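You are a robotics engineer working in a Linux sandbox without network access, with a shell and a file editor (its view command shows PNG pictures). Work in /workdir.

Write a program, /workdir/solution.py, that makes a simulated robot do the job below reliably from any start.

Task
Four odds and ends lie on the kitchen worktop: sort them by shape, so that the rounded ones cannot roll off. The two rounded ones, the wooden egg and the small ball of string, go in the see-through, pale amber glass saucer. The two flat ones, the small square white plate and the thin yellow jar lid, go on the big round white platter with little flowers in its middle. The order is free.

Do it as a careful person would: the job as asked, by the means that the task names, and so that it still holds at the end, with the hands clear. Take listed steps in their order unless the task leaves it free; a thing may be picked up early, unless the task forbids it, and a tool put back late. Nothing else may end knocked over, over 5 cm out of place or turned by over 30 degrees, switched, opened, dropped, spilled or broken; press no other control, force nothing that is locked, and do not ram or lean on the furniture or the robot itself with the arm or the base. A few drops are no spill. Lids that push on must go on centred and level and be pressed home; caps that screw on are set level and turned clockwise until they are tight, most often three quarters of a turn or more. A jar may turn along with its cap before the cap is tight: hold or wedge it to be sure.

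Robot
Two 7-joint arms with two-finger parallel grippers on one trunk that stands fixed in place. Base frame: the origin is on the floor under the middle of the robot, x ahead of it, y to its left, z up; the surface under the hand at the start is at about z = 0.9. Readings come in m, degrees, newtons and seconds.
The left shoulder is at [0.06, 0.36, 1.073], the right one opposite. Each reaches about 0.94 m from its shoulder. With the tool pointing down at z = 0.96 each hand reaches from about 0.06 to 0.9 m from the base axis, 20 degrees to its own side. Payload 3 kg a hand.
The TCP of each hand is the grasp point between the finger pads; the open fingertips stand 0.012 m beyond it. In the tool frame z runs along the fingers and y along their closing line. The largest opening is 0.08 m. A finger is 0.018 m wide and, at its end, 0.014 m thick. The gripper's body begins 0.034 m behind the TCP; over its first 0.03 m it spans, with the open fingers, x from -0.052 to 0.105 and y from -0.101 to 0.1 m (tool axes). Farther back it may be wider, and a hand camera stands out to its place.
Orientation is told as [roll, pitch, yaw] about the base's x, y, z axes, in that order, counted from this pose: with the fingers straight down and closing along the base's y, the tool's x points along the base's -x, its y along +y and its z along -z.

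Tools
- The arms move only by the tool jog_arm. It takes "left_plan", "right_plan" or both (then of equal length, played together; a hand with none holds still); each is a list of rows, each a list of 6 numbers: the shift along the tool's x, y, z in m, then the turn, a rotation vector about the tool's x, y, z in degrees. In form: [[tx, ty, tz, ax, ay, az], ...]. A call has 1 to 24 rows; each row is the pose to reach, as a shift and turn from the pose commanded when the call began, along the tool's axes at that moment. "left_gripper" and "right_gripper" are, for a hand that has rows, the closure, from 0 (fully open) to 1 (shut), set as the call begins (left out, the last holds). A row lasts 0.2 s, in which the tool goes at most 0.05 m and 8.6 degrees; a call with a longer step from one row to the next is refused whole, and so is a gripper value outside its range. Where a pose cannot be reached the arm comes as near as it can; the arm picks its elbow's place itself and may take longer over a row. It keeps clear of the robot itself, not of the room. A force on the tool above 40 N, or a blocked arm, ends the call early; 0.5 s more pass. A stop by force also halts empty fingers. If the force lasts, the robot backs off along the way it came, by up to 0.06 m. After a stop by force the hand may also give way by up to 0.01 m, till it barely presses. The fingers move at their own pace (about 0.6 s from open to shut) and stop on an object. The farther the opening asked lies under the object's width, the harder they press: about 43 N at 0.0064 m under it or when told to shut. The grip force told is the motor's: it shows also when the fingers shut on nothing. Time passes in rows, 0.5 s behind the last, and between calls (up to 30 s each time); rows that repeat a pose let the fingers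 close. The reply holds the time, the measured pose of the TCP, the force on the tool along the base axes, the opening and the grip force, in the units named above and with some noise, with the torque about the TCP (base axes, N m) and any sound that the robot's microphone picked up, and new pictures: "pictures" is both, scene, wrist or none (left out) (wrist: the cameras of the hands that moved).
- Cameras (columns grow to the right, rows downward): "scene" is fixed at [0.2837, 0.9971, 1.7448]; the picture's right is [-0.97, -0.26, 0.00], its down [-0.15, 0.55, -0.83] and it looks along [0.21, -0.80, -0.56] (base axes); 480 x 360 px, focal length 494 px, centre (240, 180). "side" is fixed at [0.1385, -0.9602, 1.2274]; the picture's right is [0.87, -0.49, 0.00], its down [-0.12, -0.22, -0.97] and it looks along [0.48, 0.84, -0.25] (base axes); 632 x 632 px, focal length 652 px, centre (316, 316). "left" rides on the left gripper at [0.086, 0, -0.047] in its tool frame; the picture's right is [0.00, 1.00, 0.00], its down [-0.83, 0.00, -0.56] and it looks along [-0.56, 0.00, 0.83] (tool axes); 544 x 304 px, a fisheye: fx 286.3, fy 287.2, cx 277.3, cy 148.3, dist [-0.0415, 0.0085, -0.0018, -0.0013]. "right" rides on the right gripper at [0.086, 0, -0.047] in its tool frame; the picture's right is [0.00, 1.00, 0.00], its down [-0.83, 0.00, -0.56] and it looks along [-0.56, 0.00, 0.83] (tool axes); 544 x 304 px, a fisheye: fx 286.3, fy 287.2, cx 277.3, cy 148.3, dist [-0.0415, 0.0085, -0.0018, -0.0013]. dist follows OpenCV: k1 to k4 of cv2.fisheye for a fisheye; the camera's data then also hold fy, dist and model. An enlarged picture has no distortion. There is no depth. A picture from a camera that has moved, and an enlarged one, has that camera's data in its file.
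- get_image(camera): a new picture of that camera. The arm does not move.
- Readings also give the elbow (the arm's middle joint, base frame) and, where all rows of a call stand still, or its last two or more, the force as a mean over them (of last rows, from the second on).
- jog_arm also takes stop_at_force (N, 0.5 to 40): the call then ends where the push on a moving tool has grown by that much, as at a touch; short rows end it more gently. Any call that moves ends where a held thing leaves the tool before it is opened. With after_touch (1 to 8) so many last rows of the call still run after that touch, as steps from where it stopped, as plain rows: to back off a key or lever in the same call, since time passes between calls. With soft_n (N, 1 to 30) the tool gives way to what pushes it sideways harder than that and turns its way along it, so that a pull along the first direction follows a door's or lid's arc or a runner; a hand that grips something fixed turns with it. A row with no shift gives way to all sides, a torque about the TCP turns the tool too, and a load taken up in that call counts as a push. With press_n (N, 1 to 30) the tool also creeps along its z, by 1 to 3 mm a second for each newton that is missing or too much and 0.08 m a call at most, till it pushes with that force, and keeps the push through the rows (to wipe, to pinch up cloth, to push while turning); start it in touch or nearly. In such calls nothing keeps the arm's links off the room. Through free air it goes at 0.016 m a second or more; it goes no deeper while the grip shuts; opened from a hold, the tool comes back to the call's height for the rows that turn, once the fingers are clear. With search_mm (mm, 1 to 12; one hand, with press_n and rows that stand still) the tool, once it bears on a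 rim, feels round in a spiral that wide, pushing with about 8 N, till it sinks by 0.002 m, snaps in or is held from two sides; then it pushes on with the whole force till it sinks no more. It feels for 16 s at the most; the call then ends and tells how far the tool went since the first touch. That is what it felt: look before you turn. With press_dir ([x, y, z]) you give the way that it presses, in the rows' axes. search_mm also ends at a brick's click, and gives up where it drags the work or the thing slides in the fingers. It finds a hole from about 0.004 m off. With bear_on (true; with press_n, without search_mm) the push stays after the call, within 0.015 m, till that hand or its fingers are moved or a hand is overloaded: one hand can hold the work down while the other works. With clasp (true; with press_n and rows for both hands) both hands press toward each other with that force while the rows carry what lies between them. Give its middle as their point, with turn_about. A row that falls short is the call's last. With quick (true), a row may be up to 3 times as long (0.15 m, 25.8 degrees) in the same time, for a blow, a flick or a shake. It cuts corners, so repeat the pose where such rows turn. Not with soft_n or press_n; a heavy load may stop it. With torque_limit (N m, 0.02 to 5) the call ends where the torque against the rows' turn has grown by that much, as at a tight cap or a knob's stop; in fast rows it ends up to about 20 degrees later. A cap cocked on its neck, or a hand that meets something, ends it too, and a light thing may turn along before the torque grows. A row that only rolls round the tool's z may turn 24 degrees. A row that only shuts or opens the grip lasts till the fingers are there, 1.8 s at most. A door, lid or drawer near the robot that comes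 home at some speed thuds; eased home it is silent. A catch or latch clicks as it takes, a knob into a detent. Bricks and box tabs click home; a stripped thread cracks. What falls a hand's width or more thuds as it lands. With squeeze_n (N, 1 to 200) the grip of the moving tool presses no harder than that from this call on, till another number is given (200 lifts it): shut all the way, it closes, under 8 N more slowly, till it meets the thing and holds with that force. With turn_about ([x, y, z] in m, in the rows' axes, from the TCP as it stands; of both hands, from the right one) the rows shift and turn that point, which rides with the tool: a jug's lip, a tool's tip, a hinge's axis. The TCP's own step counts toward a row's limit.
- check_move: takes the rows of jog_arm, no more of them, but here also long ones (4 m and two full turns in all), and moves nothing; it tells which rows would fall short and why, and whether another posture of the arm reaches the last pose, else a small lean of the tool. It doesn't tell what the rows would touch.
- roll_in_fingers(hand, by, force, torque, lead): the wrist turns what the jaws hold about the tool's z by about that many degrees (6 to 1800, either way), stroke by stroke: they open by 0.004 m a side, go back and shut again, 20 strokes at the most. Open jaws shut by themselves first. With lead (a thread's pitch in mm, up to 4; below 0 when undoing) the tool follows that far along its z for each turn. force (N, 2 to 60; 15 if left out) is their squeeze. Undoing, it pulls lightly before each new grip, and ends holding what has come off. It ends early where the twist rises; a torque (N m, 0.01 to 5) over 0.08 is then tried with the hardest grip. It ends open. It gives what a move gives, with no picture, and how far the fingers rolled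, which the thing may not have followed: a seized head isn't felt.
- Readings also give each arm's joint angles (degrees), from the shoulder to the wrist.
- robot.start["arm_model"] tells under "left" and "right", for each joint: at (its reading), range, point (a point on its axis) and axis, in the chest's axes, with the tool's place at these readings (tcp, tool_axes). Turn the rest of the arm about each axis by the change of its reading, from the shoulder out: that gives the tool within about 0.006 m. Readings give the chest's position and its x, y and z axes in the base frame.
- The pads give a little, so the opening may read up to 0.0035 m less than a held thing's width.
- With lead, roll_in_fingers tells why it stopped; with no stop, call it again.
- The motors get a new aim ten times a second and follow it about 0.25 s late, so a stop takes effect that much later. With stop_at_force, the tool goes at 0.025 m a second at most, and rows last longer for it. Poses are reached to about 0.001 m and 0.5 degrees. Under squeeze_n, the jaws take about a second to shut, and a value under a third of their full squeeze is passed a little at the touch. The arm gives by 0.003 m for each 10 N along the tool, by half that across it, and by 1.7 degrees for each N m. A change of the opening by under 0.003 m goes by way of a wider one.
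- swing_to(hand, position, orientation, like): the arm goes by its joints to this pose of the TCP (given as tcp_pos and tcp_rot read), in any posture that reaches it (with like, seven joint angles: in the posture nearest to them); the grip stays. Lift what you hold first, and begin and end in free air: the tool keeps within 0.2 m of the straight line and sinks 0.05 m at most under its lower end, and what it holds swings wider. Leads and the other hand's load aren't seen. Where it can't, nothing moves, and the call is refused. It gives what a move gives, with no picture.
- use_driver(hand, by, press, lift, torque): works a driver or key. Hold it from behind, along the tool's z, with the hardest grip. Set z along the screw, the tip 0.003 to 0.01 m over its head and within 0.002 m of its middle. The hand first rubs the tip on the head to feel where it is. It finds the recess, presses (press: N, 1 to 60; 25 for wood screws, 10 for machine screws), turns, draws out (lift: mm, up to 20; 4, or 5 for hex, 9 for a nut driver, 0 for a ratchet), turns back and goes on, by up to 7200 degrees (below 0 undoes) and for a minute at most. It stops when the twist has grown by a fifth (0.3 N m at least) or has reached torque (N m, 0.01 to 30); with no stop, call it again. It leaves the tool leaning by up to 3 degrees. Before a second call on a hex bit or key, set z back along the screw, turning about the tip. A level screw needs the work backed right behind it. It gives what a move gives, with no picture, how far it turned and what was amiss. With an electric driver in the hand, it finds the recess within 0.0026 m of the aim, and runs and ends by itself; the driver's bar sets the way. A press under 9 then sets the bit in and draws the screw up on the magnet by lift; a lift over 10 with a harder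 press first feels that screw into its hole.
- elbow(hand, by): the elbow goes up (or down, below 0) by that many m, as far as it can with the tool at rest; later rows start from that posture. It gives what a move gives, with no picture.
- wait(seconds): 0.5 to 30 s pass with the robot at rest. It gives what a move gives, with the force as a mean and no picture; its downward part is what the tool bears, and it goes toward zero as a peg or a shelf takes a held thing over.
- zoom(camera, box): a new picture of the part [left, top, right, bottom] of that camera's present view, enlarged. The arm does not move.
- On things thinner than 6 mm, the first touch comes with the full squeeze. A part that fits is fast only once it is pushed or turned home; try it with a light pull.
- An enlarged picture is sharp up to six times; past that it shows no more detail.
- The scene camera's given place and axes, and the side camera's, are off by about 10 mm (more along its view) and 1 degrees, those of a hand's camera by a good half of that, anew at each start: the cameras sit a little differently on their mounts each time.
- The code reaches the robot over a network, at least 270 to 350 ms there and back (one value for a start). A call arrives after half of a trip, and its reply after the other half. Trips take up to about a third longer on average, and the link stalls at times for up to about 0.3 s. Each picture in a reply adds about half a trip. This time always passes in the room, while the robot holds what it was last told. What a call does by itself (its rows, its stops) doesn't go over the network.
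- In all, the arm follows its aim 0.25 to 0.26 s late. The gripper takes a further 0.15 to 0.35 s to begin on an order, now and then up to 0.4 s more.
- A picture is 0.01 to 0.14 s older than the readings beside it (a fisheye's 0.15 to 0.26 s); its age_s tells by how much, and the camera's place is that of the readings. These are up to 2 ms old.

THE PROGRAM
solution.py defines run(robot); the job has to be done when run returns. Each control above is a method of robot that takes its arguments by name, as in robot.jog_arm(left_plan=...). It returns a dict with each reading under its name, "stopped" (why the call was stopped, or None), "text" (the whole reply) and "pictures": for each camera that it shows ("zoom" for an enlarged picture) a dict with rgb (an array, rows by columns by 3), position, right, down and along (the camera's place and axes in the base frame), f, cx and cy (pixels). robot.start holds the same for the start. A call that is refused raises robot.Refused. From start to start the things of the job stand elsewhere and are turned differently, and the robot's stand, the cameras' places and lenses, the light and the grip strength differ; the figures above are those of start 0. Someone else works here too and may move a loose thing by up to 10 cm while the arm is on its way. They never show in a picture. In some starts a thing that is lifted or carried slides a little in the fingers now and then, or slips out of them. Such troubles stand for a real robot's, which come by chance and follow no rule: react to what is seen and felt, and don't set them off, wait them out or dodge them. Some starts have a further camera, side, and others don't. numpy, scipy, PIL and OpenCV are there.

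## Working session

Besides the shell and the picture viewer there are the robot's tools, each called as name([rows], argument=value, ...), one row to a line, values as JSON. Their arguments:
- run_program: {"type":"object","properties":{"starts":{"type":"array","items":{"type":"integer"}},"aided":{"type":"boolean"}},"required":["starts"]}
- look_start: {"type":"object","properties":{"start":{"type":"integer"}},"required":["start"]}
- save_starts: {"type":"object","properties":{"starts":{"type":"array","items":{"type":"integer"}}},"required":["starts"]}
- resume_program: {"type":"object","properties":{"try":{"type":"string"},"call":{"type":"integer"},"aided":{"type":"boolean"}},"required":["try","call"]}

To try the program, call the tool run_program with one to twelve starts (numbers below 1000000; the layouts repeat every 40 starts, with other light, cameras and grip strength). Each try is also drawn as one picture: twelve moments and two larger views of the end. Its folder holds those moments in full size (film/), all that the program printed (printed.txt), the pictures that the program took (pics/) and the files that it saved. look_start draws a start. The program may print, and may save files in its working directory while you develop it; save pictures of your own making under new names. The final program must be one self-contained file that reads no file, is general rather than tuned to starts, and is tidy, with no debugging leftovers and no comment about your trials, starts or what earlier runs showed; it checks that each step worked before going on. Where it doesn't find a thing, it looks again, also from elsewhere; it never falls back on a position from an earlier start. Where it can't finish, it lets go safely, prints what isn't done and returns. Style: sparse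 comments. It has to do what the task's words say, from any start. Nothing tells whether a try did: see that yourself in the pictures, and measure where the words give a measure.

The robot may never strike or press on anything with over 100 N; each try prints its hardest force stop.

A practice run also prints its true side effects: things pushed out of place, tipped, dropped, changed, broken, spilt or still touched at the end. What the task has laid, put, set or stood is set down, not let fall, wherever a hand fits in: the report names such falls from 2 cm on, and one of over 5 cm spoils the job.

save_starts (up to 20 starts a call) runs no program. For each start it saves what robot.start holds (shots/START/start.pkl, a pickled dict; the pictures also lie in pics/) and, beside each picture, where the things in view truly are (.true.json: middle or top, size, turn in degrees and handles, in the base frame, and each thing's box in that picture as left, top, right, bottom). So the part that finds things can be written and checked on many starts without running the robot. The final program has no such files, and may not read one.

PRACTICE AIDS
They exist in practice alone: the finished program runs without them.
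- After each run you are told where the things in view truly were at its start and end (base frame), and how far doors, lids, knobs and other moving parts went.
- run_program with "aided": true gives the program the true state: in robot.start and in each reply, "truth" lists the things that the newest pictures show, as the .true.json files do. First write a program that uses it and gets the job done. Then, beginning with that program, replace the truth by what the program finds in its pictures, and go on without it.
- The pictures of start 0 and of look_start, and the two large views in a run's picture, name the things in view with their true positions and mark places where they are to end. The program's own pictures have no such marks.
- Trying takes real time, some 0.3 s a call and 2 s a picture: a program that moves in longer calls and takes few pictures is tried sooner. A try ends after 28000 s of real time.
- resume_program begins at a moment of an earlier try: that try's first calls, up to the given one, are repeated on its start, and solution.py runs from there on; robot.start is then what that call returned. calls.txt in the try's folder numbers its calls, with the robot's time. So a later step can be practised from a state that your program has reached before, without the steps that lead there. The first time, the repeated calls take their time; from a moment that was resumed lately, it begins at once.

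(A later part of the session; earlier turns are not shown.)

run_program(starts=[92], aided=true)

```text
start 92: the program ran to its end; ended at 254 s after 112 calls; force stops 0; side effects: darning egg tipped; picture: runs/027_start92/film.png
truly, at the start (base frame, m): darning egg middle [0.711, -0.231, 0.92], turned 80.0 degrees; amber glass saucer middle [0.598, -0.021, 0.911], turned -168.0 degrees; small ball of kitchen string middle [0.873, -0.211, 0.921], turned -100.0 degrees; pulp tray middle [0.6, -0.21, 0.905], turned -180.0 degrees; floral cake platter middle [0.703, -0.428, 0.911], turned -180.0 degrees; spare jar lid middle [0.636, 0.135, 0.905], turned -166.0 degrees; dishwasher programme dial middle [0.539, -0.429, 0.782], turned to 0.0 degrees (shut 0.0, open 210.0); upturned steel saucepan middle [0.52, -0.663, 0.962], turned 156.0 degrees; murex shell middle [0.858, 0.016, 0.963], turned -118.0 degrees; honey dipper middle [0.869, -0.555, 1.087], turned -140.0 degrees; dishwasher load dial middle [0.539, -0.149, 0.768], turned to 0.0 degrees (shut 0.0, open 90.0); cheese cube middle [0.66, 0.44, 0.919], turned 162.0 degrees; washing machine temperature dial middle [0.539, 0.139, 0.774], turned to -0.0 degrees (shut 0.0, open 210.0); washing machine spin dial middle [0.539, 0.214, 0.774], turned to -0.0 degrees (shut 0.0, open 90.0); washing machine programme dial middle [0.539, 0.044, 0.772], turned to -0.0 degrees (shut 0.0, open 210.0); cheese cube middle [0.71, 0.44, 0.919], turned -171.0 degrees
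truly, at the end (base frame, m): darning egg middle [0.72, -0.224, 0.92], turned 132.0 degrees; amber glass saucer middle [0.598, -0.021, 0.911], turned -168.0 degrees; small ball of kitchen string middle [0.873, -0.211, 0.921], turned -100.0 degrees; pulp tray middle [0.6, -0.21, 0.905], turned -180.0 degrees; floral cake platter middle [0.703, -0.428, 0.911], turned -180.0 degrees; spare jar lid middle [0.636, 0.135, 0.905], turned -166.0 degrees; red jar lid middle [0.955, -0.225, 0.911], turned -180.0 degrees; murex shell middle [0.858, 0.016, 0.963], turned -118.0 degrees; dishwasher load dial middle [0.539, -0.149, 0.768], turned to 0.0 degrees (shut 0.0, open 90.0); wicker table mat middle [0.87, 0.035, 0.904], turned -180.0 degrees; kitchen roll middle [0.998, -0.366, 1.082], turned 180.0 degrees; small glass jar middle [0.998, -0.366, 0.936], turned -180.0 degrees; dishwasher start button middle [0.544, -0.094, 0.755], slid to -0.0 (shut 0.0, open 0.004); red flower arrangement middle [1.068, -0.26, 1.096], turned 180.0 degrees; dishwasher programme dial middle [0.539, -0.429, 0.782], turned to 0.0 degrees (shut 0.0, open 210.0); stoneware pot middle [1.072, -0.268, 0.967], turned -180.0 degrees
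truly, parts that move: dishwasher programme dial turns from 0 (shut) to 210 (open) degrees: 0 at the start, 0 to 0 on the way, 0 at the end; dishwasher load dial turns from 0 (shut) to 90 (open) degrees: 0 at the start, 0 to 0 on the way, 0 at the end; washing machine temperature dial turns from 0 (shut) to 210 (open) degrees: -0 at the start, -0 to -0 on the way, -0 at the end; washing machine spin dial turns from 0 (shut) to 90 (open) degrees: -0 at the start, -0 to -0 on the way, -0 at the end; washing machine programme dial turns from 0 (shut) to 210 (open) degrees: -0 at the start, -0 to -0 on the way, -0 at the end; dishwasher start button slides from 0 (shut) to 4 (open) mm: -0 at the start, -0 to -0 on the way, -0 at the end
h46 F8.0 g41.6>41.6 tilt 0>0 along -1 side -0
h46 F8.4 g41.8>41.8 tilt 0>0 along 1 side 0
h46 F9.8 g41.5>41.5 tilt 0>90 along 11 side 31
h46 F9.3 g39.7>39.7 tilt 90>90 along 0 side 0
h46 F10.2 g40.0>39.9 tilt 90>90 along 0 side 0
h46 F9.3 g40.0>40.0 tilt 90>90 along -0 side -1
h36 F9.3 g39.8>39.8 tilt 90>90 along -1 side -1
h36 F10.0 g40.0>40.0 tilt 90>90 along -1 side 1
h36 F9.5 g39.7>39.7 tilt 90>90 along 0 side -0
h36 F9.7 g39.7>39.7 tilt 90>90 along 0 side -0
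h36 F8.9 g39.9>39.9 tilt 90>90 along 0 side -0
h36 F9.3 g39.7>40.0 tilt 90>90 along -1 side 1
```

```bash
cd /workdir && ls && wc -l src/*.py && cat build.sh && cat src/a_head.py src/d_arm.py
```

```text
build.sh
dev
pics
runs
shots
solution.py
src
src_v1
src_v2
src_v3
src_v4
src_v5
src_v6
src_v7
start0
view
  193 src/a_head.py
  349 src/b_see.py
  205 src/c_room.py
  158 src/d_arm.py
  512 src/e_job.py
 1417 total
#!/bin/sh
cd /workdir; cat src/*.py > solution.py
[ "$1" = dev ] && cat dev/debug.py >> solution.py
python3 -c "import ast;ast.parse(open('solution.py').read())" && wc -l solution.py; date
"""Sort four things by shape: egg and ball into the saucer, square plate and lid onto the platter.

The hand cameras calibrate themselves, map the worktop by stereo and find the things by their
outlines. Every move is checked against that map, every step against what is seen and felt.

A pose is (x, y, z, yaw, lean about x, lean about y) in metres and degrees, in the base frame.
A spot tells how a thing lies: (x, y, z of its foot, turn in radians, x and y of its upright axis).
A turn of 0 marks what is round from above; at any other, the barrel-shaped ball lies on its side.
"""
import heapq
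from collections import Counter
from dataclasses import dataclass
from functools import cached_property
from itertools import islice, product

import cv2
import numpy as np
from scipy import ndimage
from scipy.optimize import least_squares
from scipy.spatial import cKDTree
from scipy.spatial.transform import Rotation

HANDS = ("left", "right")
TOOL_DOWN = np.diag([-1.0, 1.0, -1.0])
UP = np.array([0.0, 0.0, 1.0])
ALL_ROUND = np.radians(np.arange(0, 360, 7.5))
WORKTOP_Z = 0.9
HEADROOM = 0.45
EASY_SPAN, FULL_SPAN = 0.703, 0.714
FINGERTIP = 0.012
FULL_GAP = 0.08
SQUEEZE = 28
TOUCH = 3.5
APPROACH = 0.055
CARRY = 0.046
TALL = 0.05
WORKING_ROOM, LOOKING_ROOM = 0.025, 0.07
LIKELY = 0.28
NORMAL_BOX, WIDE_BOX = [66, 140, 488, 156], [0, 0, 544, 304]

# The shut hand in the tool frame, mirrored in y: tip, finger, body, rear block, camera, wrist.
HAND_BOXES = np.array([((-0.0095, 0.0, -0.015), (0.0095, 0.014, FINGERTIP)),
                       ((-0.0095, 0.0, -0.040), (0.0095, 0.026, -0.008)),
                       ((-0.026, -0.101, -0.110), (0.026, 0.101, -0.034)),
                       ((-0.052, -0.101, -0.110), (0.033, 0.101, -0.045)),
                       ((0.020, -0.016, -0.100), (0.103, 0.016, -0.049)),
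                       ((-0.080, -0.080, -0.150), (0.050, 0.080, -0.100)),
                       ((-0.050, -0.050, -0.290), (0.050, 0.050, -0.140))])


class Setback(Exception):
    """A step did not work out; the job goes on from a new look."""


@dataclass(frozen=True, eq=False)
class Kind:
    """`sure` is the likeness that settles it, and `relief` the weight of stereo depth in that.

    `tint` bounds how much more yellow and more red it is than its surroundings.
    """
    name: str
    shape: str
    radius: float
    height: float
    sure: float
    tint: tuple
    relief: float = 0.0
    turns: tuple = (0.0,)
    half_length: float = 0.0
    floor_radius: float = 0.0
    floor_height: float = 0.0


EGG = Kind("wooden egg", "oval", 0.0205, 0.040, 0.57, ((0.03, 0.35), (-0.01, 0.40)), relief=0.08,
           turns=tuple(np.radians(range(10, 180, 20))), half_length=0.030)
BALL = Kind("ball of string", "barrel", 0.020, 0.042, 0.57, ((0.02, 0.25), (-0.2, 0.2)), relief=0.2,
            turns=tuple(np.radians(range(0, 181, 30))))
LID = Kind("yellow lid", "drum", 0.0385, 0.011, 0.45, ((0.20, 0.90), (-0.15, 0.20)))
PLATE = Kind("square plate", "square", 0.050, 0.010, 0.52, ((-0.15, 0.03), (-0.30, 0.06)),
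             turns=tuple(np.radians(range(3, 90, 6))), floor_height=0.0047)
SAUCER = Kind("glass saucer", "dish", 0.078, 0.021, 0.48, ((-0.03, 0.20), (-0.10, 0.15)),
              floor_radius=0.050, floor_height=0.005)
PLATTER = Kind("platter", "dish", 0.148, 0.022, 0.55, ((-0.15, 0.05), (-0.30, 0.02)),
               floor_radius=0.096, floor_height=0.006)
GOALS = {PLATE: PLATTER, LID: PLATTER, EGG: SAUCER, BALL: SAUCER}
DISHES, FLAT, ROUNDED = (PLATTER, SAUCER), (PLATE, LID), (EGG, BALL)
PARTNERS = {PLATE: LID, LID: PLATE, EGG: BALL, BALL: EGG}


def heading(angle):
    return np.stack([np.cos(angle), np.sin(angle)], -1)


def unit(vectors):
    return vectors / np.linalg.norm(vectors, axis=-1, keepdims=True)


def apart(a, b):
    """Distance over the worktop."""
    return np.linalg.norm(np.asarray(a)[..., :2] - np.asarray(b)[..., :2], axis=-1)


def grid(*axes):
    """All combinations of the values, as one flat array for each axis."""
    return [values.ravel() for values in np.meshgrid(*axes, indexing="ij")]


def disc(centre, radius, step):
    line = np.arange(-int(radius / step), int(radius / step) + 1) * step
    offsets = np.transpose(grid(line, line))
    return centre[:2] + offsets[np.linalg.norm(offsets, axis=1) <= radius]


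def thinned(points, cell):
    """Indices of one point for each cube of that size."""
    codes = np.int64(points / cell) @ (1 << 16) ** np.arange(points.shape[1])
    return np.unique(codes, return_index=True)[1]


def rotation(pose):
    lean = Rotation.from_rotvec(pose[..., [4, 5, 3]] * [1, 1, 0], degrees=True)
    yaw = Rotation.from_rotvec(pose[..., 3:4] * UP, degrees=True)
    return (lean * yaw).as_matrix() @ TOOL_DOWN


def thing_axes(spots):
    """Along, across and up, as rows."""
    up = np.concatenate([spots[..., 4:], np.sqrt(1 - (spots[..., 4:] ** 2).sum(-1))[..., None]], -1)
    across = unit(np.cross(up, np.insert(heading(spots[..., 3]), 2, 0, -1)))
    return np.stack([np.cross(across, up), across, up], -2)


def posed(position, yaw, pitch=0.0, roll=0.0):
    """Pitch leans the fingers ahead along the yaw, roll leans them to its left."""
    lean = (roll - 1j * pitch) * np.exp(1j * np.radians(yaw))
    return np.concatenate([position, np.stack([yaw, lean.real, lean.imag], -1)], -1)


def shifted(pose, shift):
    return pose + np.concatenate([shift, np.zeros_like(shift)], -1)


def backed(pose, distance):
    return shifted(pose, -distance * rotation(pose)[..., 2])


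def hand_boxes(gap):
    """Low and high corners of the boxes, with the fingers that far apart."""
    spread = np.outer(np.arange(len(HAND_BOXES)) < 2, (0, 0.5, 0))
    return [HAND_BOXES[:, end] + np.multiply.outer(gap, spread) for end in (0, 1)]


def dish_height(dish, distance):
    """How high a dish's surface is at that distance from its middle; 0 beyond its rim."""
    return np.interp(abs(distance), (dish.floor_radius, dish.radius),
                     (dish.floor_height, dish.height), right=0)


def extent(kind, angle):
    """How far a thing reaches from its middle, at that angle to its length."""
    along, across = abs(np.cos(angle)), abs(np.sin(angle))
    if kind.shape == "square":
        return kind.radius * (along + across)
    return np.hypot((kind.half_length or kind.radius) * along, kind.radius * across)


def reach(kind, spots, origin):
    """How far a thing at each of the spots reaches from `origin`, in all directions."""
    offsets = (spots[..., :2] - origin[:2]) @ heading(ALL_ROUND).T
    return offsets + extent(kind, ALL_ROUND - spots[..., 3:4])


def gap_between(kind, spots, other, other_spot):
    return (-reach(kind, spots, other_spot) - extent(other, ALL_ROUND - other_spot[3])).max(-1)


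def surface(kind, spot):
    """Points on a thing's surface; a dish's flat floor is left out."""
    if kind.shape == "dish":
        radii = np.linspace(kind.floor_radius + 0.004, kind.radius, 7)
        layers = zip(radii / kind.radius, dish_height(kind, radii))
    elif kind.shape == "oval":
        angles = np.linspace(0.2, np.pi - 0.2, 9)
        layers = zip(np.sin(angles), kind.height / 2 * (1 - np.cos(angles)))
    else:
        layers = [(1, z) for z in np.linspace(0, kind.height, 2 + int(kind.height / 0.01))]
        layers += [(scale, kind.height) for scale in (0.25, 0.5, 0.75)]
    ring = heading(np.linspace(0, 2 * np.pi, 8 * int(kind.radius * 160), endpoint=False))
    if kind.shape == "square":
        ring /= abs(ring).max(1, keepdims=True)
    ring *= (kind.half_length or kind.radius, kind.radius)
    points = np.vstack([np.insert(scale * ring, 2, z, 1) for scale, z in layers])
    return spot[:3] + points @ thing_axes(spot)

# ---------------------------------------------------------------------------------- the arms

def step_count(a, b, stride, twist):
    steps = max(np.linalg.norm((b - a)[:3]) / stride, np.linalg.norm((b - a)[3:]) / twist)
    return int(np.ceil(steps - 1e-6))


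def between(way, stride, twist):
    """Evenly spaced poses along the waypoints, without the first."""
    poses = np.vstack([np.linspace(a, b, step_count(a, b, stride, twist) + 1)[1:]
                       for a, b in zip(way, way[1:])])
    return poses if len(poses) else np.array(way[-1:])


class Arm:
    """One arm; `pose` is what it was last told, `measured` where it really is."""
    pose = np.zeros(6)

    def __init__(self, robot, side):
        self.robot, self.side, self.reading = robot, side, robot.start
        self.mirror = 1 if side == "right" else -1
        self.shoulder = np.add(robot.start["chest position"],
                               robot.start["arm_model"][side]["point"][0])
        self.home = posed(self.shoulder + [0.30, -0.03 * self.mirror, 0.10], 0)
        self.pose = self.measured
        self.mount = Mount()
        self.held = self.load = None

    @property
    def gap(self):
        return self.reading[f"{self.side}_finger_gap"]

    @property
    def parked(self):
        return np.allclose(self.pose, self.home)

    @property
    def measured(self):
        turn = Rotation.from_euler("xyz", self.reading[f"{self.side}_tcp_rot"], degrees=True)
        axis = np.cross(UP, turn.apply(UP))
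        lean = Rotation.from_rotvec(axis / np.sinc(np.arcsin(np.linalg.norm(axis)) / np.pi))
        yaw = (lean.inv() * turn).as_rotvec(degrees=True)[2]
        yaw += 360 * round((self.pose[3] - yaw) / 360)
        return np.r_[self.reading[f"{self.side}_tcp_pos"], yaw, lean.as_rotvec(degrees=True)[:2]]

    def in_base_frame(self, points):
        return points @ rotation(self.measured).T + self.measured[:3]

    def limbs(self):
        """Points along the arm, from the shoulder to the gripper."""
        joints = [self.shoulder, self.reading[f"{self.side}_elbow"], self.wrist(self.pose),
                  backed(self.pose, 0.24)[:3], backed(self.pose, 0.06)[:3]]
        return np.vstack([np.linspace(a, b, 10) for a, b in zip(joints, joints[1:])])

    def bearing(self, places):
        offset = places[..., :2] - self.shoulder[:2]
        return np.degrees(np.arctan2(offset[..., 1], offset[..., 0]))

    def wrist(self, poses):
        axis = rotation(poses)[..., 2]
        flange = poses[..., :3] - 0.207 * axis
        inward = self.shoulder - flange
        return flange + 0.088 * unit(inward - axis * (inward * axis).sum(-1, keepdims=True))

    def span(self, poses):
        """From shoulder to wrist."""
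        return np.linalg.norm(self.wrist(poses) - self.shoulder, axis=-1)

    def leeway(self, poses):
        """Above 0 within the arm's span and twist and, far out, low enough for wall cabinets."""
        span, twist = self.span(poses), self.mirror * (poses[..., 3] - self.bearing(poses))
        top = backed(poses, 0.3)
        near, low = (0.69 - apart(top, (0, 0))) / 0.03, (WORKTOP_Z + HEADROOM - top[..., 2]) / 0.01
        return np.min([np.maximum(near, low), (span - 0.215) / 0.01, (FULL_SPAN - span) / 0.003,
                       (154 - abs(twist - 46)) / 6], 0)

    def plan(self, poses):
        """The poses as rows of shifts and turns along the tool's present axes."""
        axes = rotation(self.pose)
        turns = Rotation.from_matrix(axes.T @ rotation(poses)).as_rotvec(degrees=True)
        for before, now in zip(turns, turns[1:]):
            if np.linalg.norm(now - before) > 180:
                now -= 360 * unit(now)
        return {f"{self.side}_plan": np.c_[(poses[:, :3] - self.pose[:3]) @ axes, turns].tolist()}

    def can_follow(self, way):
        try:
            reply = self.robot.check_move(**self.plan(between([self.pose, *way], 0.2, 40)))
        except self.robot.Refused:
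            return False
        return "fall short" not in reply["text"]

    def jog(self, poses, **options):
        """Play the poses; tell whether a touch ended the call."""
        try:
            self.reading = self.robot.jog_arm(**self.plan(poses), **options)
        except self.robot.Refused as refusal:
            raise Setback(f"a move of the {self.side} arm was refused: {refusal}") from None
        stopped, line = self.reading["stopped"], between([self.pose, *poses], 0.0002, 1)
        self.pose = poses[-1]
        if stopped:
            self.pose = line[np.linalg.norm(line[:, :3] - self.measured[:3], axis=1).argmin()]
        touched = bool(stopped) and "as much as was asked" in stopped
        error = self.measured - self.pose
        astray = np.linalg.norm(error[:3]) > 0.012 or abs(error[3:]).max() > 4
        if astray or (stopped and not touched):
            self.pose = self.measured
            raise Setback(f"the {self.side} arm did not get through: {stopped or 'it fell short'}")
        return touched

    def follow(self, way, stride=0.03):
        """Go through the waypoints, easing into each, in as few calls as will do."""
        batch, start = [], self.pose
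        for end in between([start, *way], 22 * stride, 22 * 4.8):
            count = step_count(start, end, stride, 4.8) + 1
            share = np.linspace(0, 1, count + 1)[1:]
            if len(batch) + count > 24:
                self.jog(np.array(batch))
                batch = []
            batch += list(start + np.outer(share ** 2 * (3 - 2 * share), end - start))
            start = end
        self.jog(np.array(batch + batch[-1:])[:24])

    def nudge(self, shift):
        self.follow([shifted(self.pose, shift)], stride=0.012)

    def settle(self, position, tolerance):
        """Work off the arm's own error, down to `tolerance` along the closing line."""
        for _ in range(4):
            error = position - self.measured[:3]
            across = error @ rotation(self.pose)[:, 1]
            if abs(across) < tolerance and np.linalg.norm(error) < 0.0035:
                return
            self.nudge(error)

    def feel(self, shift, creep=0.022):
        """Move by that much, the last `creep` of it very slowly; stop at a touch and tell of it."""
        end = shifted(self.pose, shift)
        slow = shifted(end, -unit(shift) * min(creep, np.linalg.norm(shift)))
        poses = np.vstack([between([self.pose, slow], 0.005, 1), between([slow, end], 0.002, 1)])
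        return any(self.jog(poses[i:i + 24], stop_at_force=TOUCH) for i in range(0, len(poses), 24))

    def grip(self, gap):
        closure = {f"{self.side}_gripper": float(np.clip(1 - gap / FULL_GAP, 0, 1))}
        for _ in range(3):
            before = self.gap
            self.jog(np.tile(self.pose, (3, 1)), squeeze_n=SQUEEZE, **closure)
            gripping = gap == 0 and self.reading[f"{self.side}_grasp_force"] > 0.5 * SQUEEZE
            if gripping or abs(self.gap - gap) < 0.002 or abs(self.gap - before) < 0.0003:
                return

    def view(self, box=NORMAL_BOX):
        picture = self.robot.zoom(camera=self.side, box=box)["pictures"]["zoom"]
        parts = [np.transpose(grid(*zip(low, high))) * (1, side, 1)
                 for low, high in islice(zip(*hand_boxes(self.gap)), 3) for side in (-1, 1)]
        parts += [self.load] if self.held else []
        return View(picture, self.mount, map(self.in_base_frame, parts))
```

```bash
cd /workdir && cat src/e_job.py
```

```text
# ---------------------------------------------------------------------------------- planning

def tilted(holds, spot):
    """Hand poses, given from the foot of a level thing, for the thing as it lies at the spot."""
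    axis = np.cross(UP, thing_axes(spot)[2])
    tilt = axis / np.sinc(np.arcsin(np.linalg.norm(axis)) / np.pi)
    positions = spot[:3] + Rotation.from_rotvec(tilt).apply(holds[..., :3])
    return np.concatenate([positions, holds[..., 3:] + np.degrees(np.roll(tilt, 1))], -1)


@dataclass
class Grasp:
    kind: Kind
    spot: np.ndarray
    hold: np.ndarray
    gap: float

    @property
    def pose(self):
        return tilted(self.hold, self.spot)

    @property
    def release_gap(self):
        return self.gap if self.kind in FLAT else self.gap - 0.008

    def carried(self, rests, turns, lean_shares):
        """Hand poses and spots once the thing is turned by `turns` degrees and put at `rests`."""
        spin = np.exp(1j * np.radians(turns))
        aside, lean = complex(*self.hold[:2]) * spin, complex(*self.hold[4:]) * spin * lean_shares
        positions = rests[:, :3] + np.c_[aside.real, aside.imag, np.full(len(rests), self.hold[2])]
        return (np.c_[positions, self.hold[3] + turns, lean.real, lean.imag],
                np.c_[rests[:, :3], self.spot[3] + np.radians(turns), rests[:, 4:]])


def grasps(space, kind, spot, may_lean):
    """The ways to take a thing from above, best first; the square plate is pinched by its rim."""
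    bearing, turn = space.arm.bearing(spot), np.degrees(spot[3])
    step = {PLATE: 90, LID: 15}.get(kind, 7.5)
    yaws = (turn or bearing) + np.arange(-450, 450, step)
    pitches = np.arange(-54, 55, 6) if may_lean else 0
    rolls = 0 if kind in FLAT else np.arange(-24, 25, 8)
    backs = {EGG: (-0.0045, 0.001, 0.008), BALL: (0.002, 0.008)}.get(kind, 0.0)
    yaw, pitch, roll, back, offset = grid(yaws[abs(yaws - bearing) < 210], pitches, rolls, backs,
                                          (0.0475, -0.0475) if kind is PLATE else 0.0)
    costs = abs(yaw - bearing) / 70 + abs(pitch) / 12 + abs(roll) / 4 + 400 * back
    across = heading(np.radians(yaw + 90))
    if kind in FLAT:
        lean = np.radians(abs(pitch))
        height = kind.floor_height + 0.002 + FINGERTIP * np.cos(lean) + 0.0095 * np.sin(lean)
        gaps = np.full(len(yaw), 0.026 if kind is PLATE else FULL_GAP)
        costs += 5 * abs(across @ spot[4:]) * (kind is LID)
    else:
        askew = np.radians(yaw - turn) * (turn != 0)
        height = np.full(len(yaw), kind.height / 2)
        gaps = np.minimum(2 * extent(kind, askew + np.pi / 2) + 0.02, FULL_GAP)
        costs += 4 * abs(np.sin(2 * askew)) + 3 * np.sin(askew) ** 2
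    holds = backed(posed(np.c_[offset[:, None] * across, height], yaw, pitch, roll), back[:, None])
    poses = tilted(holds, spot)
    if not may_lean:
        costs[space.arm.span(poses) > EASY_SPAN] = np.inf
    for blocked in space.room.blocked_grasps:
        alike = (rotation(poses)[..., 1] @ rotation(blocked)[:, 1]) ** 20
        costs += 15 * alike * (apart(poses, blocked) < 0.02)
    best = space.approachable(poses, costs, gaps, -0.002)
    return (Grasp(kind, spot, holds[i], gaps[i]) for i in best)


def upright_grasp(space, kind, spot):
    return next(grasps(space, kind, spot, may_lean=False), None)


def settings(space, grasp, rests, place_costs):
    """(hand pose, spot) for the ways to set a grasped thing down at the rests, best first."""
    lean = np.linalg.norm(grasp.hold[4:])
    shares = 1 if grasp.kind in FLAT or not lean else (1, 0.6, 0.2)
    index, turns, shares = grid(np.arange(len(rests)), np.arange(-330, 331, 15), shares)
    poses, spots = grasp.carried(rests[index], turns, shares)
    twists = poses[:, 3] - space.arm.bearing(spots)
    costs = (place_costs(index, spots) + abs(turns) / 60 + abs(twists) / 120
             + (1 - shares) * lean / (3 if grasp.kind is BALL else 8))
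    best = space.approachable(poses, costs, grasp.release_gap, 0.001)
    return ((poses[i], spots[i]) for i in best)


def dish_settings(room, space, grasp):
    """On the dish's flat floor, clear of its other thing, or out of that thing's way."""
    kind, dish, partner = grasp.kind, GOALS[grasp.kind], PARTNERS[grasp.kind]
    centre, shoulder = room.spots[dish], space.arm.shoulder

    def place_costs(_, spots):
        rim = reach(kind, spots, centre)
        costs = 300 * np.maximum(0, rim.max(1) - dish.floor_radius - 0.004)
        if room.holds(dish, partner):
            gap = gap_between(kind, spots, partner, room.spots[partner])
            costs += 400 * np.maximum(0, 0.012 - gap) + 15 * apart(spots, centre)
            costs[gap < 0] = np.inf
        else:
            costs += 250 * np.maximum(-0.005, rim.min(1))
            for place in (shoulder, room.spots.get(partner, shoulder)):
                costs += np.maximum(0, unit((spots - centre)[:, :2]) @ unit(place[:2] - centre[:2]))
        return np.where(rim.max(1) < dish.radius - 0.012, costs, np.inf)

    radii, angles = grid(np.linspace(0.2, 0.9, 8) * dish.floor_radius, ALL_ROUND[::3])
    places = centre[:2] + radii[:, None] * heading(angles)
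    return settings(space, grasp, room.rests(kind, places), place_costs)


def free_settings(room, space, grasp, users):
    """On bare worktop near the thing, well inside its edges and within the users' reach."""
    size = extent(grasp.kind, ALL_ROUND).max()
    places, inside = room.worktop(bare=True)
    rests = room.rests(grasp.kind, places)
    footprints = cKDTree(space.points[:, :2], balanced_tree=False)
    around = footprints.query(places, distance_upper_bound=0.2)[0]
    usable = (rests[:, 2] == room.level) & (inside > size + 0.02) & (around > size + 0.012)
    for arm in users:
        usable &= abs(apart(places, arm.shoulder) - 0.555) < 0.205
    costs = (100 * np.maximum(0, size + 0.045 - around) + 100 * np.maximum(0, size + 0.05 - inside)
             + 6 * apart(places, grasp.spot))
    best = np.flatnonzero(usable)[np.argsort(costs[usable])]
    best = best[np.sort(thinned(rests[best, :3], 0.02))][:40]
    return settings(space, grasp, rests[best], lambda index, _: costs[best][index])


# ----------------------------------------------------------------------------------- the job

class Job:
    def __init__(self, robot):
        self.arms = [Arm(robot, side) for side in HANDS]
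        self.room = Room()
        self.setbacks = Counter()
        self.tracked, self.current, self.confirmed = set(), set(), set()
        self.scouted = np.zeros((0, 2))

    # Moving

    def space(self, arm, *ignored, ample=WORKING_ROOM):
        return Space(arm, self.room, self.room.obstacles(arm.held, *ignored), ample)

    def travel(self, space, goal, onward=()):
        """Go to the goal if there is a clear way; tell whether there was."""
        way = space.route(goal, onward)
        if way:
            space.arm.follow(way, stride=0.016 if space.arm.held else 0.03)
        return bool(way)

    def park(self, arm):
        spaces = (self.space(arm, ample=ample) for ample in (LOOKING_ROOM, WORKING_ROOM))
        if not arm.parked and not any(self.travel(space, arm.home) for space in spaces):
            raise Setback(f"the {arm.side} arm has no clear way back")

    def make_room(self, arm):
        for other in self.arms:
            if other is not arm:
                self.park(other)

    # Looking

    def scan(self, arm, base):
        """Take a stereo pair from here and from `base` further along the closing line."""
        first = arm.view()
        arm.follow([shifted(arm.pose, base * rotation(arm.pose)[:, 1])])
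        views = [first, arm.view()]
        limbs = np.vstack([other.limbs() for other in self.arms if other is not arm])
        self.room.add(arm.mount.stereo(views), limbs)
        return views

    def scan_from(self, space, pose, base):
        arm, side = space.arm, base / 2 * rotation(pose)[:, 1]
        ends = np.array([shifted(pose, -side), shifted(pose, side)])
        if arm.leeway(ends).min() > -1 and space.clearance(ends, arm.gap).min() > 0.5 * space.ample:
            self.make_room(arm)
            if self.travel(space, ends[0], ends[1:]):
                return self.scan(arm, base)
        return []

    def overview(self, arm, radius, bearing, yaw, pitch):
        """Scan from high up; angles count toward the other arm."""
        place = arm.shoulder[:2] + radius * heading(np.radians(bearing * arm.mirror))
        pose = posed(np.r_[place, self.room.level + 0.28], yaw * arm.mirror, pitch)
        return self.scan_from(self.space(arm, ample=LOOKING_ROOM), pose, 0.07)

    def survey(self):
        """Map the worktop from above and note where each thing seems to be."""
        for arm in self.arms:
            self.scan(arm, -0.06 * arm.mirror)
        for arm in self.arms:
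            self.overview(arm, 0.41, 38, 38, 10)
            self.overview(arm, 0.41, 4, 4, -5)
        self.guess()
        for arm in sorted(self.arms, key=lambda a: apart(a.shoulder, self.middle())):
            missing = any(kind not in self.room.spots for kind in (*DISHES, *GOALS))
            if missing and self.overview(arm, 0.33, 0, -60, 0):
                self.guess()

    def guess(self):
        for kind in (*DISHES, *GOALS):
            if kind not in self.room.spots:
                for value, spot in self.sightings(kind, self.room.views(), self.reachable())[:1]:
                    if value > kind.sure:
                        self.room.note(kind, spot)

    def middle(self):
        return np.mean([spot[:2] for spot in self.room.spots.values()] or [(0.6, 0.0)], 0)

    def reachable(self):
        places = self.room.worktop()[0]
        return places[np.min([apart(places, arm.shoulder) for arm in self.arms], 0) < 0.95]

    def look(self, target, size, angle, rise=0.0):
        """A close stereo pair of a place `rise` above the worktop, from `angle` degrees aside."""
        swing, back, height, pitch = grid((0, 20, -20, 40, -40, 65, -65),
                                          (-0.03, 0, 0.04, 0.08, 0.12, 0.17, 0.23),
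                                          (0.12, 0.15, 0.2), (0, 12, 24))
        slant = np.degrees(np.arctan2(back + 0.086, height - rise + 0.047))
        behind_fingers = np.maximum(0, slant - pitch - 40)
        costs = (abs(swing - angle) / 20 + (abs(slant - max(18, 220 * size)) + behind_fingers) / 6
                 + pitch / 12 + 25 * abs(height - rise - min(0.11 + 0.6 * size, 0.2)))
        arms = sorted(self.arms, key=lambda a: apart(target, a.shoulder) + 0.1 * a.parked)
        for arm in arms:
            yaw, space = arm.bearing(target) + swing, self.space(arm, ample=LOOKING_ROOM)
            places = target[:2] - back[:, None] * heading(np.radians(yaw))
            poses = posed(np.c_[places, self.room.level + height], yaw, pitch)
            for i in islice(space.ranked(poses, costs, arm.gap, 0.045), 8):
                views = self.scan_from(space, poses[i], 0.05)
                if views:
                    return views
        return []

    def scout(self, kind):
        """Look closely at tall clutter beside a thing's way; from afar, smooth parts are lost."""
        way = np.linspace(self.room.spots[kind], self.room.spots[GOALS[kind]], 20)[:, :2]
        for angle in (0, 40, -40):
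            points = self.room.clutter()
            places = points[points[:, 2] > self.room.level + TALL, :2]
            distances = cKDTree(way).query(places)[0]
            distances[cKDTree(self.scouted).query(places)[0] < 0.1] = np.inf
            if distances.min(initial=np.inf) < 0.19:
                self.scouted = np.r_[self.scouted, [places[distances.argmin()]]]
                self.look(self.scouted[-1], 0.12, angle, rise=0.08)

    def sightings(self, kind, views, places):
        """(likeness, spot) pairs, best first; none where the other rounded thing is tracked."""
        tracked = {thing: self.room.spots[thing] for thing in self.tracked}
        taken = tracked.get(PARTNERS[kind] if kind in ROUNDED else None, (np.inf, np.inf))
        rests = self.room.rests(kind, places[apart(places, taken) > 0.03])
        still_standing = kind is BALL and not self.setbacks[kind]
        spots = np.vstack([rests + (0, 0, 0, turn, 0, 0) for turn in kind.turns
                           if not (turn and still_standing)])
        found = detect(kind, spots, views, 12 if kind in ROUNDED else 6, tracked.get(kind))
        return [(value, spot) for value, spot in found if apart(spot, taken) > 0.03]

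    def recognise(self, kind, views, near, radius, allowance=0.0):
        """The thing's spot in the views, on the worktop and within the radius, or None."""
        places = disc(near, radius, 0.003)
        off_worktop = cKDTree(np.vstack([self.reachable(), near[:2]])).query(places)[0] > 0.01
        found = self.sightings(kind, views, places[~off_worktop])
        return next((spot for value, spot in found if value > kind.sure - allowance), None)

    def track(self, kind, spot):
        """Note where a thing surely is; what lay in a dish has gone along with it."""
        shift = (spot - self.room.spots.get(kind, spot)) * [1, 1, 0, 0, 0, 0]
        if np.linalg.norm(shift) > 0.008:
            for thing in GOALS:
                if GOALS[thing] is kind and self.room.holds(kind, thing):
                    self.room.note(thing, self.room.spots[thing] + shift)
        self.room.note(kind, spot)
        self.tracked.add(kind)

    def find(self, kind):
        """Look where a thing most likely is, until a close look bears out a sure sighting."""
        known, places = self.room.spots.get(kind), self.reachable()
        if known is None:
            middle, clues = self.middle(), self.sightings(kind, self.room.views(), places)
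        else:
            middle, clues = known, [(0.85, known)]
        clues += [(kind.sure - 0.2, place) for place in places[thinned(places, 0.13)]]
        visited = np.zeros((0, 2))

        def promise(clue):
            value, place = clue
            visits = (apart(visited, place) < (0.04 if value > kind.sure else 0.1)).sum()
            return value - 0.25 * (apart(place, middle) + visits)

        for attempt in range(14):
            value, target = max(clues, key=promise)
            angle = (0, 40, -40)[(attempt + self.setbacks[kind]) % 3]
            views = self.look(target, kind.radius, angle)
            spot = self.recognise(kind, views, target, 0.13)
            if spot is not None and value > kind.sure and apart(spot, target) < 0.05:
                self.track(kind, spot)
                return views
            places, visited = self.reachable(), np.r_[visited, [target[:2]]]
            clues += self.sightings(kind, views, places[apart(places, target) < 0.35])[:3]
        raise Setback(f"the {kind.name} is nowhere to be seen")

    def inspect(self, dish):
        """Look at a dish and confirm which of its things lie in it."""
        things = [kind for kind in GOALS if GOALS[kind] is dish]
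        self.confirmed -= set(things)
        views = self.find(dish)
        for kind in things:
            if self.room.holds(dish, kind):
                spot = self.recognise(kind, views, self.room.spots[dish], dish.radius + 0.03)
                if spot is not None and apart(spot, self.room.spots[kind]) < 0.05:
                    self.track(kind, spot)
                    self.confirm(kind)
        self.current.add(dish)

    def confirm(self, kind):
        """A thing is in its place if it lies within its dish's rim, and not on its partner."""
        dish, partner, spots = GOALS[kind], PARTNERS[kind], self.room.spots
        overlap = 0.004 if kind in FLAT else 0.012
        stacked = (partner in self.confirmed
                   and gap_between(kind, spots[kind], partner, spots[partner]) < -overlap)
        if self.room.holds(dish, kind) and not stacked:
            self.confirmed.add(kind)

    # Choosing

    def destinations(self, space, grasp, helper):
        if not helper:
            return dish_settings(self.room, space, grasp)
        theirs = self.space(helper, grasp.kind)
        options = islice(free_settings(self.room, space, grasp, (space.arm, helper)), 200)
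        return ((pose, spot) for pose, spot in options if upright_grasp(theirs, grasp.kind, spot))

    def plans(self, kind):
        """(arm, grasp, helper); with a helper, the arm only brings the thing within its reach."""
        spot, dish = self.room.spots[kind], self.room.spots[GOALS[kind]]
        near, far = sorted(self.arms, key=lambda a: apart(dish, a.shoulder))
        direct = sorted(self.arms, key=lambda a: apart([spot, dish], a.shoulder).max())
        for may_lean in (False, True) if kind in FLAT else (True,):
            for arm, helper in [(arm, None) for arm in direct] + [(far, near)]:
                if helper and upright_grasp(self.space(helper, kind), kind, spot):
                    continue
                space = self.space(arm, kind)
                for grasp in islice(grasps(space, kind, spot, may_lean), 10):
                    if next(self.destinations(space, grasp, helper), None):
                        yield arm, grasp, helper

    # Handling

    def check_hold(self, arm):
        low, high = {PLATE: (0.0015, 0.014), LID: (0.068, 0.0795)}.get(arm.held, (0.030, 0.064))
        if not low < arm.gap < high:
            raise Setback(f"the {arm.held.name} is not in the fingers")

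    def pick(self, arm, grasp):
        """From above the thing: look once more, go down round it, grip and lift."""
        kind, axes = grasp.kind, rotation(grasp.pose)
        spot = self.recognise(kind, [arm.view()], grasp.spot, 0.06)
        if spot is None or apart(spot, grasp.spot) > 0.009:
            raise Setback(f"the {kind.name} is no longer where it was")
        across = axes[:, 1] * [1, 1, 0]
        grasp.spot = shifted(grasp.spot, across * (across @ (spot - grasp.spot)[:3]))
        self.current.clear()
        if not (self.straddle if kind in FLAT else self.descend)(arm, grasp):
            self.room.blocked_grasps.append(grasp.pose)
            arm.follow([backed(grasp.pose, APPROACH)], stride=0.01)
            raise Setback(f"the hand met something on its way down to the {kind.name}")
        arm.grip(0)
        arm.held, arm.load = kind, (surface(kind, grasp.spot) - grasp.pose[:3]) @ axes
        self.check_hold(arm)
        rise = max(self.room.level + CARRY - grasp.spot[2], 0.034)
        arm.nudge(rise * axes[:, 2] / axes[2, 2])
        self.check_hold(arm)

    @staticmethod
    def descend(arm, grasp):
        """Feel down along the fingers; tell whether they got round the thing."""
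        arm.settle(backed(grasp.pose, APPROACH)[:3], 0.002)
        arm.feel(grasp.pose[:3] - arm.measured[:3], creep=0.008)
        return (grasp.pose - arm.measured)[:3] @ rotation(grasp.pose)[:, 2] < 0.006

    @staticmethod
    def straddle(arm, grasp):
        """Feel down to what a flat thing lies on; a finger that lands on the thing moves aside."""
        goal, across, up = grasp.pose[:3], rotation(grasp.pose)[:, 1], thing_axes(grasp.spot)[2]
        for aside in (0.0, 0.0013, -0.0013, 0.0026, -0.0026, 0.004, -0.004):
            arm.settle(goal + aside * across + 0.016 * up, 0.0006 if grasp.kind is LID else 0.002)
            arm.feel(up * ((goal - arm.measured[:3]) @ up - 0.007))
            if (arm.measured[:3] - goal) @ up < 0.0045:
                arm.nudge(0.001 * up)
                return True
            arm.nudge(0.005 * up)
        return False

    def hover(self, space, options):
        """Carry the thing over the first of the settings that has a clear way."""
        for pose, spot in islice(options, 12):
            above = shifted(pose, UP * (self.room.level + CARRY - spot[2]))
            if self.travel(space, above, [pose]):
                self.check_hold(space.arm)
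                return pose, spot
        raise Setback(f"there is no clear way to set the {space.arm.held.name} down")

    def dish_stayed(self, arm, dish):
        """Look at the dish past the held thing; if it has been moved, note that."""
        before = self.room.spots[dish]
        spot = self.recognise(dish, [arm.view(WIDE_BOX)], before, 0.12, allowance=0.1)
        if spot is None:
            self.tracked.discard(dish)
            raise Setback(f"the {dish.name} is no longer where it was")
        if apart(spot, before) < 0.02:
            return True
        self.track(dish, spot)
        return False

    def set_down(self, arm, grasp, pose, spot):
        arm.settle(np.r_[pose[:2], arm.measured[2]], 0.002)
        arm.feel(UP * (pose[2] - 0.01 - arm.measured[2]))
        self.check_hold(arm)
        if arm.measured[2] > pose[2] + 0.02:
            raise Setback(f"something is in the way under the {grasp.kind.name}")
        self.track(grasp.kind, spot)
        self.release(arm, grasp.release_gap)

    def release(self, arm, gap):
        arm.held = arm.load = None
        arm.grip(gap)
        arm.follow([backed(arm.pose, APPROACH)], stride=0.01)

    def let_go(self, arm, grasp):
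        """After a setback: set down what is still held, and get the open hand clear."""
        if arm.held:
            arm.grip(0)
        if arm.held and arm.gap > 0.0015:
            try:
                arm.nudge(UP * max(0.0, grasp.pose[2] + CARRY - arm.pose[2]))
                space = self.space(arm)
                options = free_settings(self.room, space, grasp, [arm])
                self.set_down(arm, grasp, *self.hover(space, options))
                return
            except Setback:
                if arm.held and arm.gap > 0.0015:
                    arm.feel(UP * (grasp.pose[2] - 0.01 - arm.measured[2]))
        if arm.held:
            below = arm.in_base_frame(arm.load.mean(0))
            self.room.note(arm.held, self.room.rests(arm.held, below[None, :2])[0])
        arm.held = arm.load = None
        if arm.pose[2] < grasp.pose[2] + APPROACH / 2:
            self.release(arm, grasp.gap)

    def transfer(self, kind):
        """Take a thing to its dish or, if no arm can do that alone, to where the other arm can."""
        dish = GOALS[kind]
        self.find(kind)
        self.confirm(kind)
        if kind in self.confirmed:
            return
        self.scout(kind)
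        for arm, grasp, helper in islice(self.plans(kind), 10):
            self.make_room(arm)
            if abs(arm.gap - grasp.gap) > 0.002:
                arm.grip(grasp.gap)
            if self.travel(self.space(arm), backed(grasp.pose, APPROACH), [grasp.pose]):
                break
        else:
            raise Setback(f"there is no way to take the {kind.name}")
        try:
            self.pick(arm, grasp)
            for _ in range(3):
                space = self.space(arm)
                pose, spot = self.hover(space, self.destinations(space, grasp, helper))
                if helper or self.dish_stayed(arm, dish):
                    break
            self.set_down(arm, grasp, pose, spot)
        except Setback:
            self.tracked.discard(kind)
            self.let_go(arm, grasp)
            raise
        if not helper:
            self.inspect(dish)
            if kind not in self.confirmed:
                raise Setback(f"the {kind.name} is not seen in its place")

    def attempt(self, step, *arguments):
        try:
            step(*arguments)
        except Setback as trouble:
            print(f"Setback: {trouble}.")
            return False
        return True

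    def next_up(self):
        """The thing to move or the dish to look at next; after two setbacks others go first."""
        left = [kind for kind, dish in GOALS.items() if kind not in self.confirmed
                and self.setbacks[kind] < 6 and self.setbacks[dish] < 3]
        if left:
            kind = min(left, key=lambda thing: self.setbacks[thing] // 2)
            return kind if GOALS[kind] in self.tracked else GOALS[kind]
        return next((d for d in DISHES if d not in self.current and self.setbacks[d] < 3), None)

    def work(self):
        self.attempt(self.survey)
        for kind in islice(iter(self.next_up, None), 40):
            if not self.attempt(self.inspect if kind in DISHES else self.transfer, kind):
                self.setbacks[kind] += 1
        for arm in self.arms:
            self.attempt(self.park, arm)


def run(robot):
    job = Job(robot)
    job.work()
    for kind, dish in GOALS.items():
        if kind in job.confirmed:
            print(f"Done: the {kind.name} lies in its place, the {dish.name}.")
        else:
            print(f"NOT done: the {kind.name} is not seen in its place, the {dish.name}.")
```

```bash
cd /workdir && cp -r src src_v8 && grep -n "SQUEEZE\|\.grip(" src/*.py dev/debug.py && cat dev/debug.py && cat dev/sum.sh
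```

```text
src/a_head.py:32:SQUEEZE = 28
src/d_arm.py:148:            self.jog(np.tile(self.pose, (3, 1)), squeeze_n=SQUEEZE, **closure)
src/d_arm.py:149:            gripping = gap == 0 and self.reading[f"{self.side}_grasp_force"] > 0.5 * SQUEEZE
src/e_job.py:363:        arm.grip(0)
src/e_job.py:422:        arm.grip(gap)
src/e_job.py:428:            arm.grip(0)
src/e_job.py:457:                arm.grip(grasp.gap)

# ---- development wrapper
import pickle as _pk, time as _time, traceback as _tb
_LOG=[]; _TXT=[]; _STATES=[]
def _say(*a):
    _TXT.append(' '.join(str(x) for x in a))
_r=lambda a,n=3:np.round(np.asarray(a,float),n).tolist()
_JOB=[None]; _SPY=[None]
def _truth(kind):
    N={EGG:'darning egg',BALL:'small ball of kitchen string',LID:'spare jar lid',PLATE:'pulp tray',SAUCER:'amber glass saucer',PLATTER:'floral cake platter'}
    return _TRUE.get(N[kind])
_TRUE={}
class _Spy:
    def __init__(s,robot): s._r=robot; s.start=robot.start; s.Refused=robot.Refused; s.n=0; s.t=0; s._see(robot.start)
    def _see(s,r):
        for t in r.get('truth',[]) or []: _TRUE[t['name']]=t
    def __getattr__(s,name):
        f=getattr(s._r,name)
        def g(**k):
            s.n+=1
            try: r=f(**k)
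            except s.Refused as e: _say('REFUSED',name,str(e)[:200]); raise
            s._see(r); s.t=r.get('t',s.t)
            if name=='check_move' and 'short' in r['text']: _say('  check:',r['text'][:170])
            if name=='jog_arm':
                h='left' if 'left_plan' in k else 'right'
                o={a[-7:]:round(b,2) for a,b in k.items() if 'plan' not in a and a!='squeeze_n'}
                extra=[l for l in r['text'].split('\n') if not l.startswith(('left_','right_','chest','t:','left joints','right joints','stopped in','stops so far'))]
                st=(r['stopped'] or '')
                if 'as much as was asked' in st: st=st[11:17]+' TOUCH'
                _say(f"   #{s.n} t{s.t} {h[0]} n{len(k[h+'_plan'])}",r[h+'_tcp_pos'],r[h+'_tcp_rot'],'gap',r[h+'_finger_gap'],r[h+'_grasp_force'],'F',r[h+'_contact_force'],o or '',st[:200])
                if extra: _say('  EXTRA',s.n,extra)
            return r
        return g
_view0=Arm.view
def _view(self,box=NORMAL_BOX):
    v=_view0(self,box); v.id=len(_LOG)
    _LOG.append(dict(png=cv2.imencode('.png',v.rgb)[1],f=v.f,middle=v.middle,axes=v.given_axes,origin=v.given_origin,open=np.packbits(v.open),hand=self.side,call=self.robot.n,truth=dict(_TRUE),shift=self.mount.shift,turn=self.mount.turn))
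    return v
Arm.view=_view
_DET=[]
_detect0=detect
def detect(kind,feet,views,count,known):
    t=_time.process_time(); found=_detect0(kind,feet,views,count,known); T=_truth(kind)
    uniq=[]
    for v,s in found:
        if all(apart(s,u)>0.01 for _,u in uniq): uniq.append((v,s))
    _DET.append(dict(kind=kind.name,views=[v.id for v in views],centre=feet.mean(0),radius=apart(feet,feet.mean(0)).max(),found=uniq,truth=T,known=known,level=_JOB[0].room.level,spots={k.name:s for k,s in _JOB[0].room.spots.items()},mounts=[(v.mount.shift,v.mount.turn) for v in views]))
    e='' if T is None or not uniq else f"err {_r((uniq[0][1][:2]-T['centre'][:2])*1000,0)}"
    _say(f"  detect {kind.name.split()[-1]}{'' if known is None else '*'} v{[v.id for v in views]}",' | '.join(f"{v:.2f} {_r(s[:2])}" for v,s in uniq[:2]),'tint',_r(tint(kind,uniq[0][1],views)[1:],2) if uniq else '',e,f'{_time.process_time()-t:.1f}s')
    return found
def _state(tag):
    j=_JOB[0]
    _STATES.append(dict(tag=tag,call=_SPY[0].n,raised=np.float32(j.room.raised),level=j.room.level,history=[(k.name,s) for k,s in j.room.history],poses=[a.pose for a in j.arms],gaps=[a.gap for a in j.arms]))
def _wrap(cls,name,fmt):
    f=getattr(cls,name)
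    def g(self,*a,**k):
        _say(name,f'@{_SPY[0].n} t{_SPY[0].t}',fmt(self,*a,**k))
        try: return f(self,*a,**k)
        except Setback as e:
            if not getattr(e,'said',0):
                _say('SETBACK',e); e.said=1
                if len(_STATES)<8: _state(str(e))
            raise
    setattr(cls,name,g)
_wrap(Job,'transfer',lambda s,k:k.name+f' level {s.room.level:.4f} '+' '.join(f"{a.side[0]}{_r(a.mount.shift*1000,1)}" for a in s.arms))
_wrap(Job,'inspect',lambda s,k:k.name)
_wrap(Job,'pick',lambda s,a,g:f"{a.side} {g.kind.name} {_r(g.pose[:3])} {_r(g.pose[3:],0)} gap {g.gap:.3f} clear {_r(s.space(a,g.kind).clearance(g.pose[None],g.gap)[0])}")
_wrap(Job,'set_down',lambda s,a,g,p,sp:f"{_r(p[:3])} {_r(p[3:],0)} spot {_r(sp)} clear {_r(s.space(a).clearance(p[None],g.release_gap)[0])}")
_look0=Job.look
def _look(self,target,size,angle,rise=0.0):
    v=_look0(self,target,size,angle,rise)
    if rise or not v: _say('  scout' if rise else '  nolook',_r(target[:2]),[x.id for x in v],[_r(a.pose,2) for a in self.arms if not a.parked])
    return v
Job.look=_look
_wrap(Job,'let_go',lambda s,*a:'')
_init0=Job.__init__
def _init(self,robot): _init0(self,robot); _JOB[0]=self
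Job.__init__=_init
_run0=run
def run(robot):
    spy=_SPY[0]=_Spy(robot); t=_time.process_time()
    try: _run0(spy)
    except Exception: _say(_tb.format_exc()); print(_tb.format_exc()[-700:])
    j=_JOB[0]
    _say('END cpu',round(_time.process_time()-t),'views',len(_LOG),'calls',spy.n,'t',spy.t)
    open('trace.txt','w').write('\n'.join(_TXT)+'\n')
    _pk.dump(dict(views=_LOG,det=_DET,states=_STATES,raised=np.float32(j.room.raised),clutter=np.float32(j.room.clutter()),level=j.room.level,mounts={a.side:(a.mount.shift,a.mount.turn) for a in j.arms}),open('log.pkl','wb'))
#!/bin/sh
# short summary of runs: dev/sum.sh 011
for d in runs/$1_start*; do echo "== $d $(tail -1 $d/trace.txt)"; grep -E "SETBACK|Traceback|REFUSED|EXTRA" $d/trace.txt | cut -c1-150; 
grep -E "^pick|^set_down" $d/trace.txt | tr -d '[],' | awk '{if ($NF<0.012 || $(NF-1)<0.003) print}' | cut -c1-130
grep "detect" $d/trace.txt | sed 's/ tint \[[^]]*\]//' | awk '/^  detect/{n++} n<=6{printf "%s ", $2; for(i=3;i<=NF;i++) if ($i ~ /\]$/) {printf "%s ", $(i+1); break}} END{print "| detects", n}'
done
```

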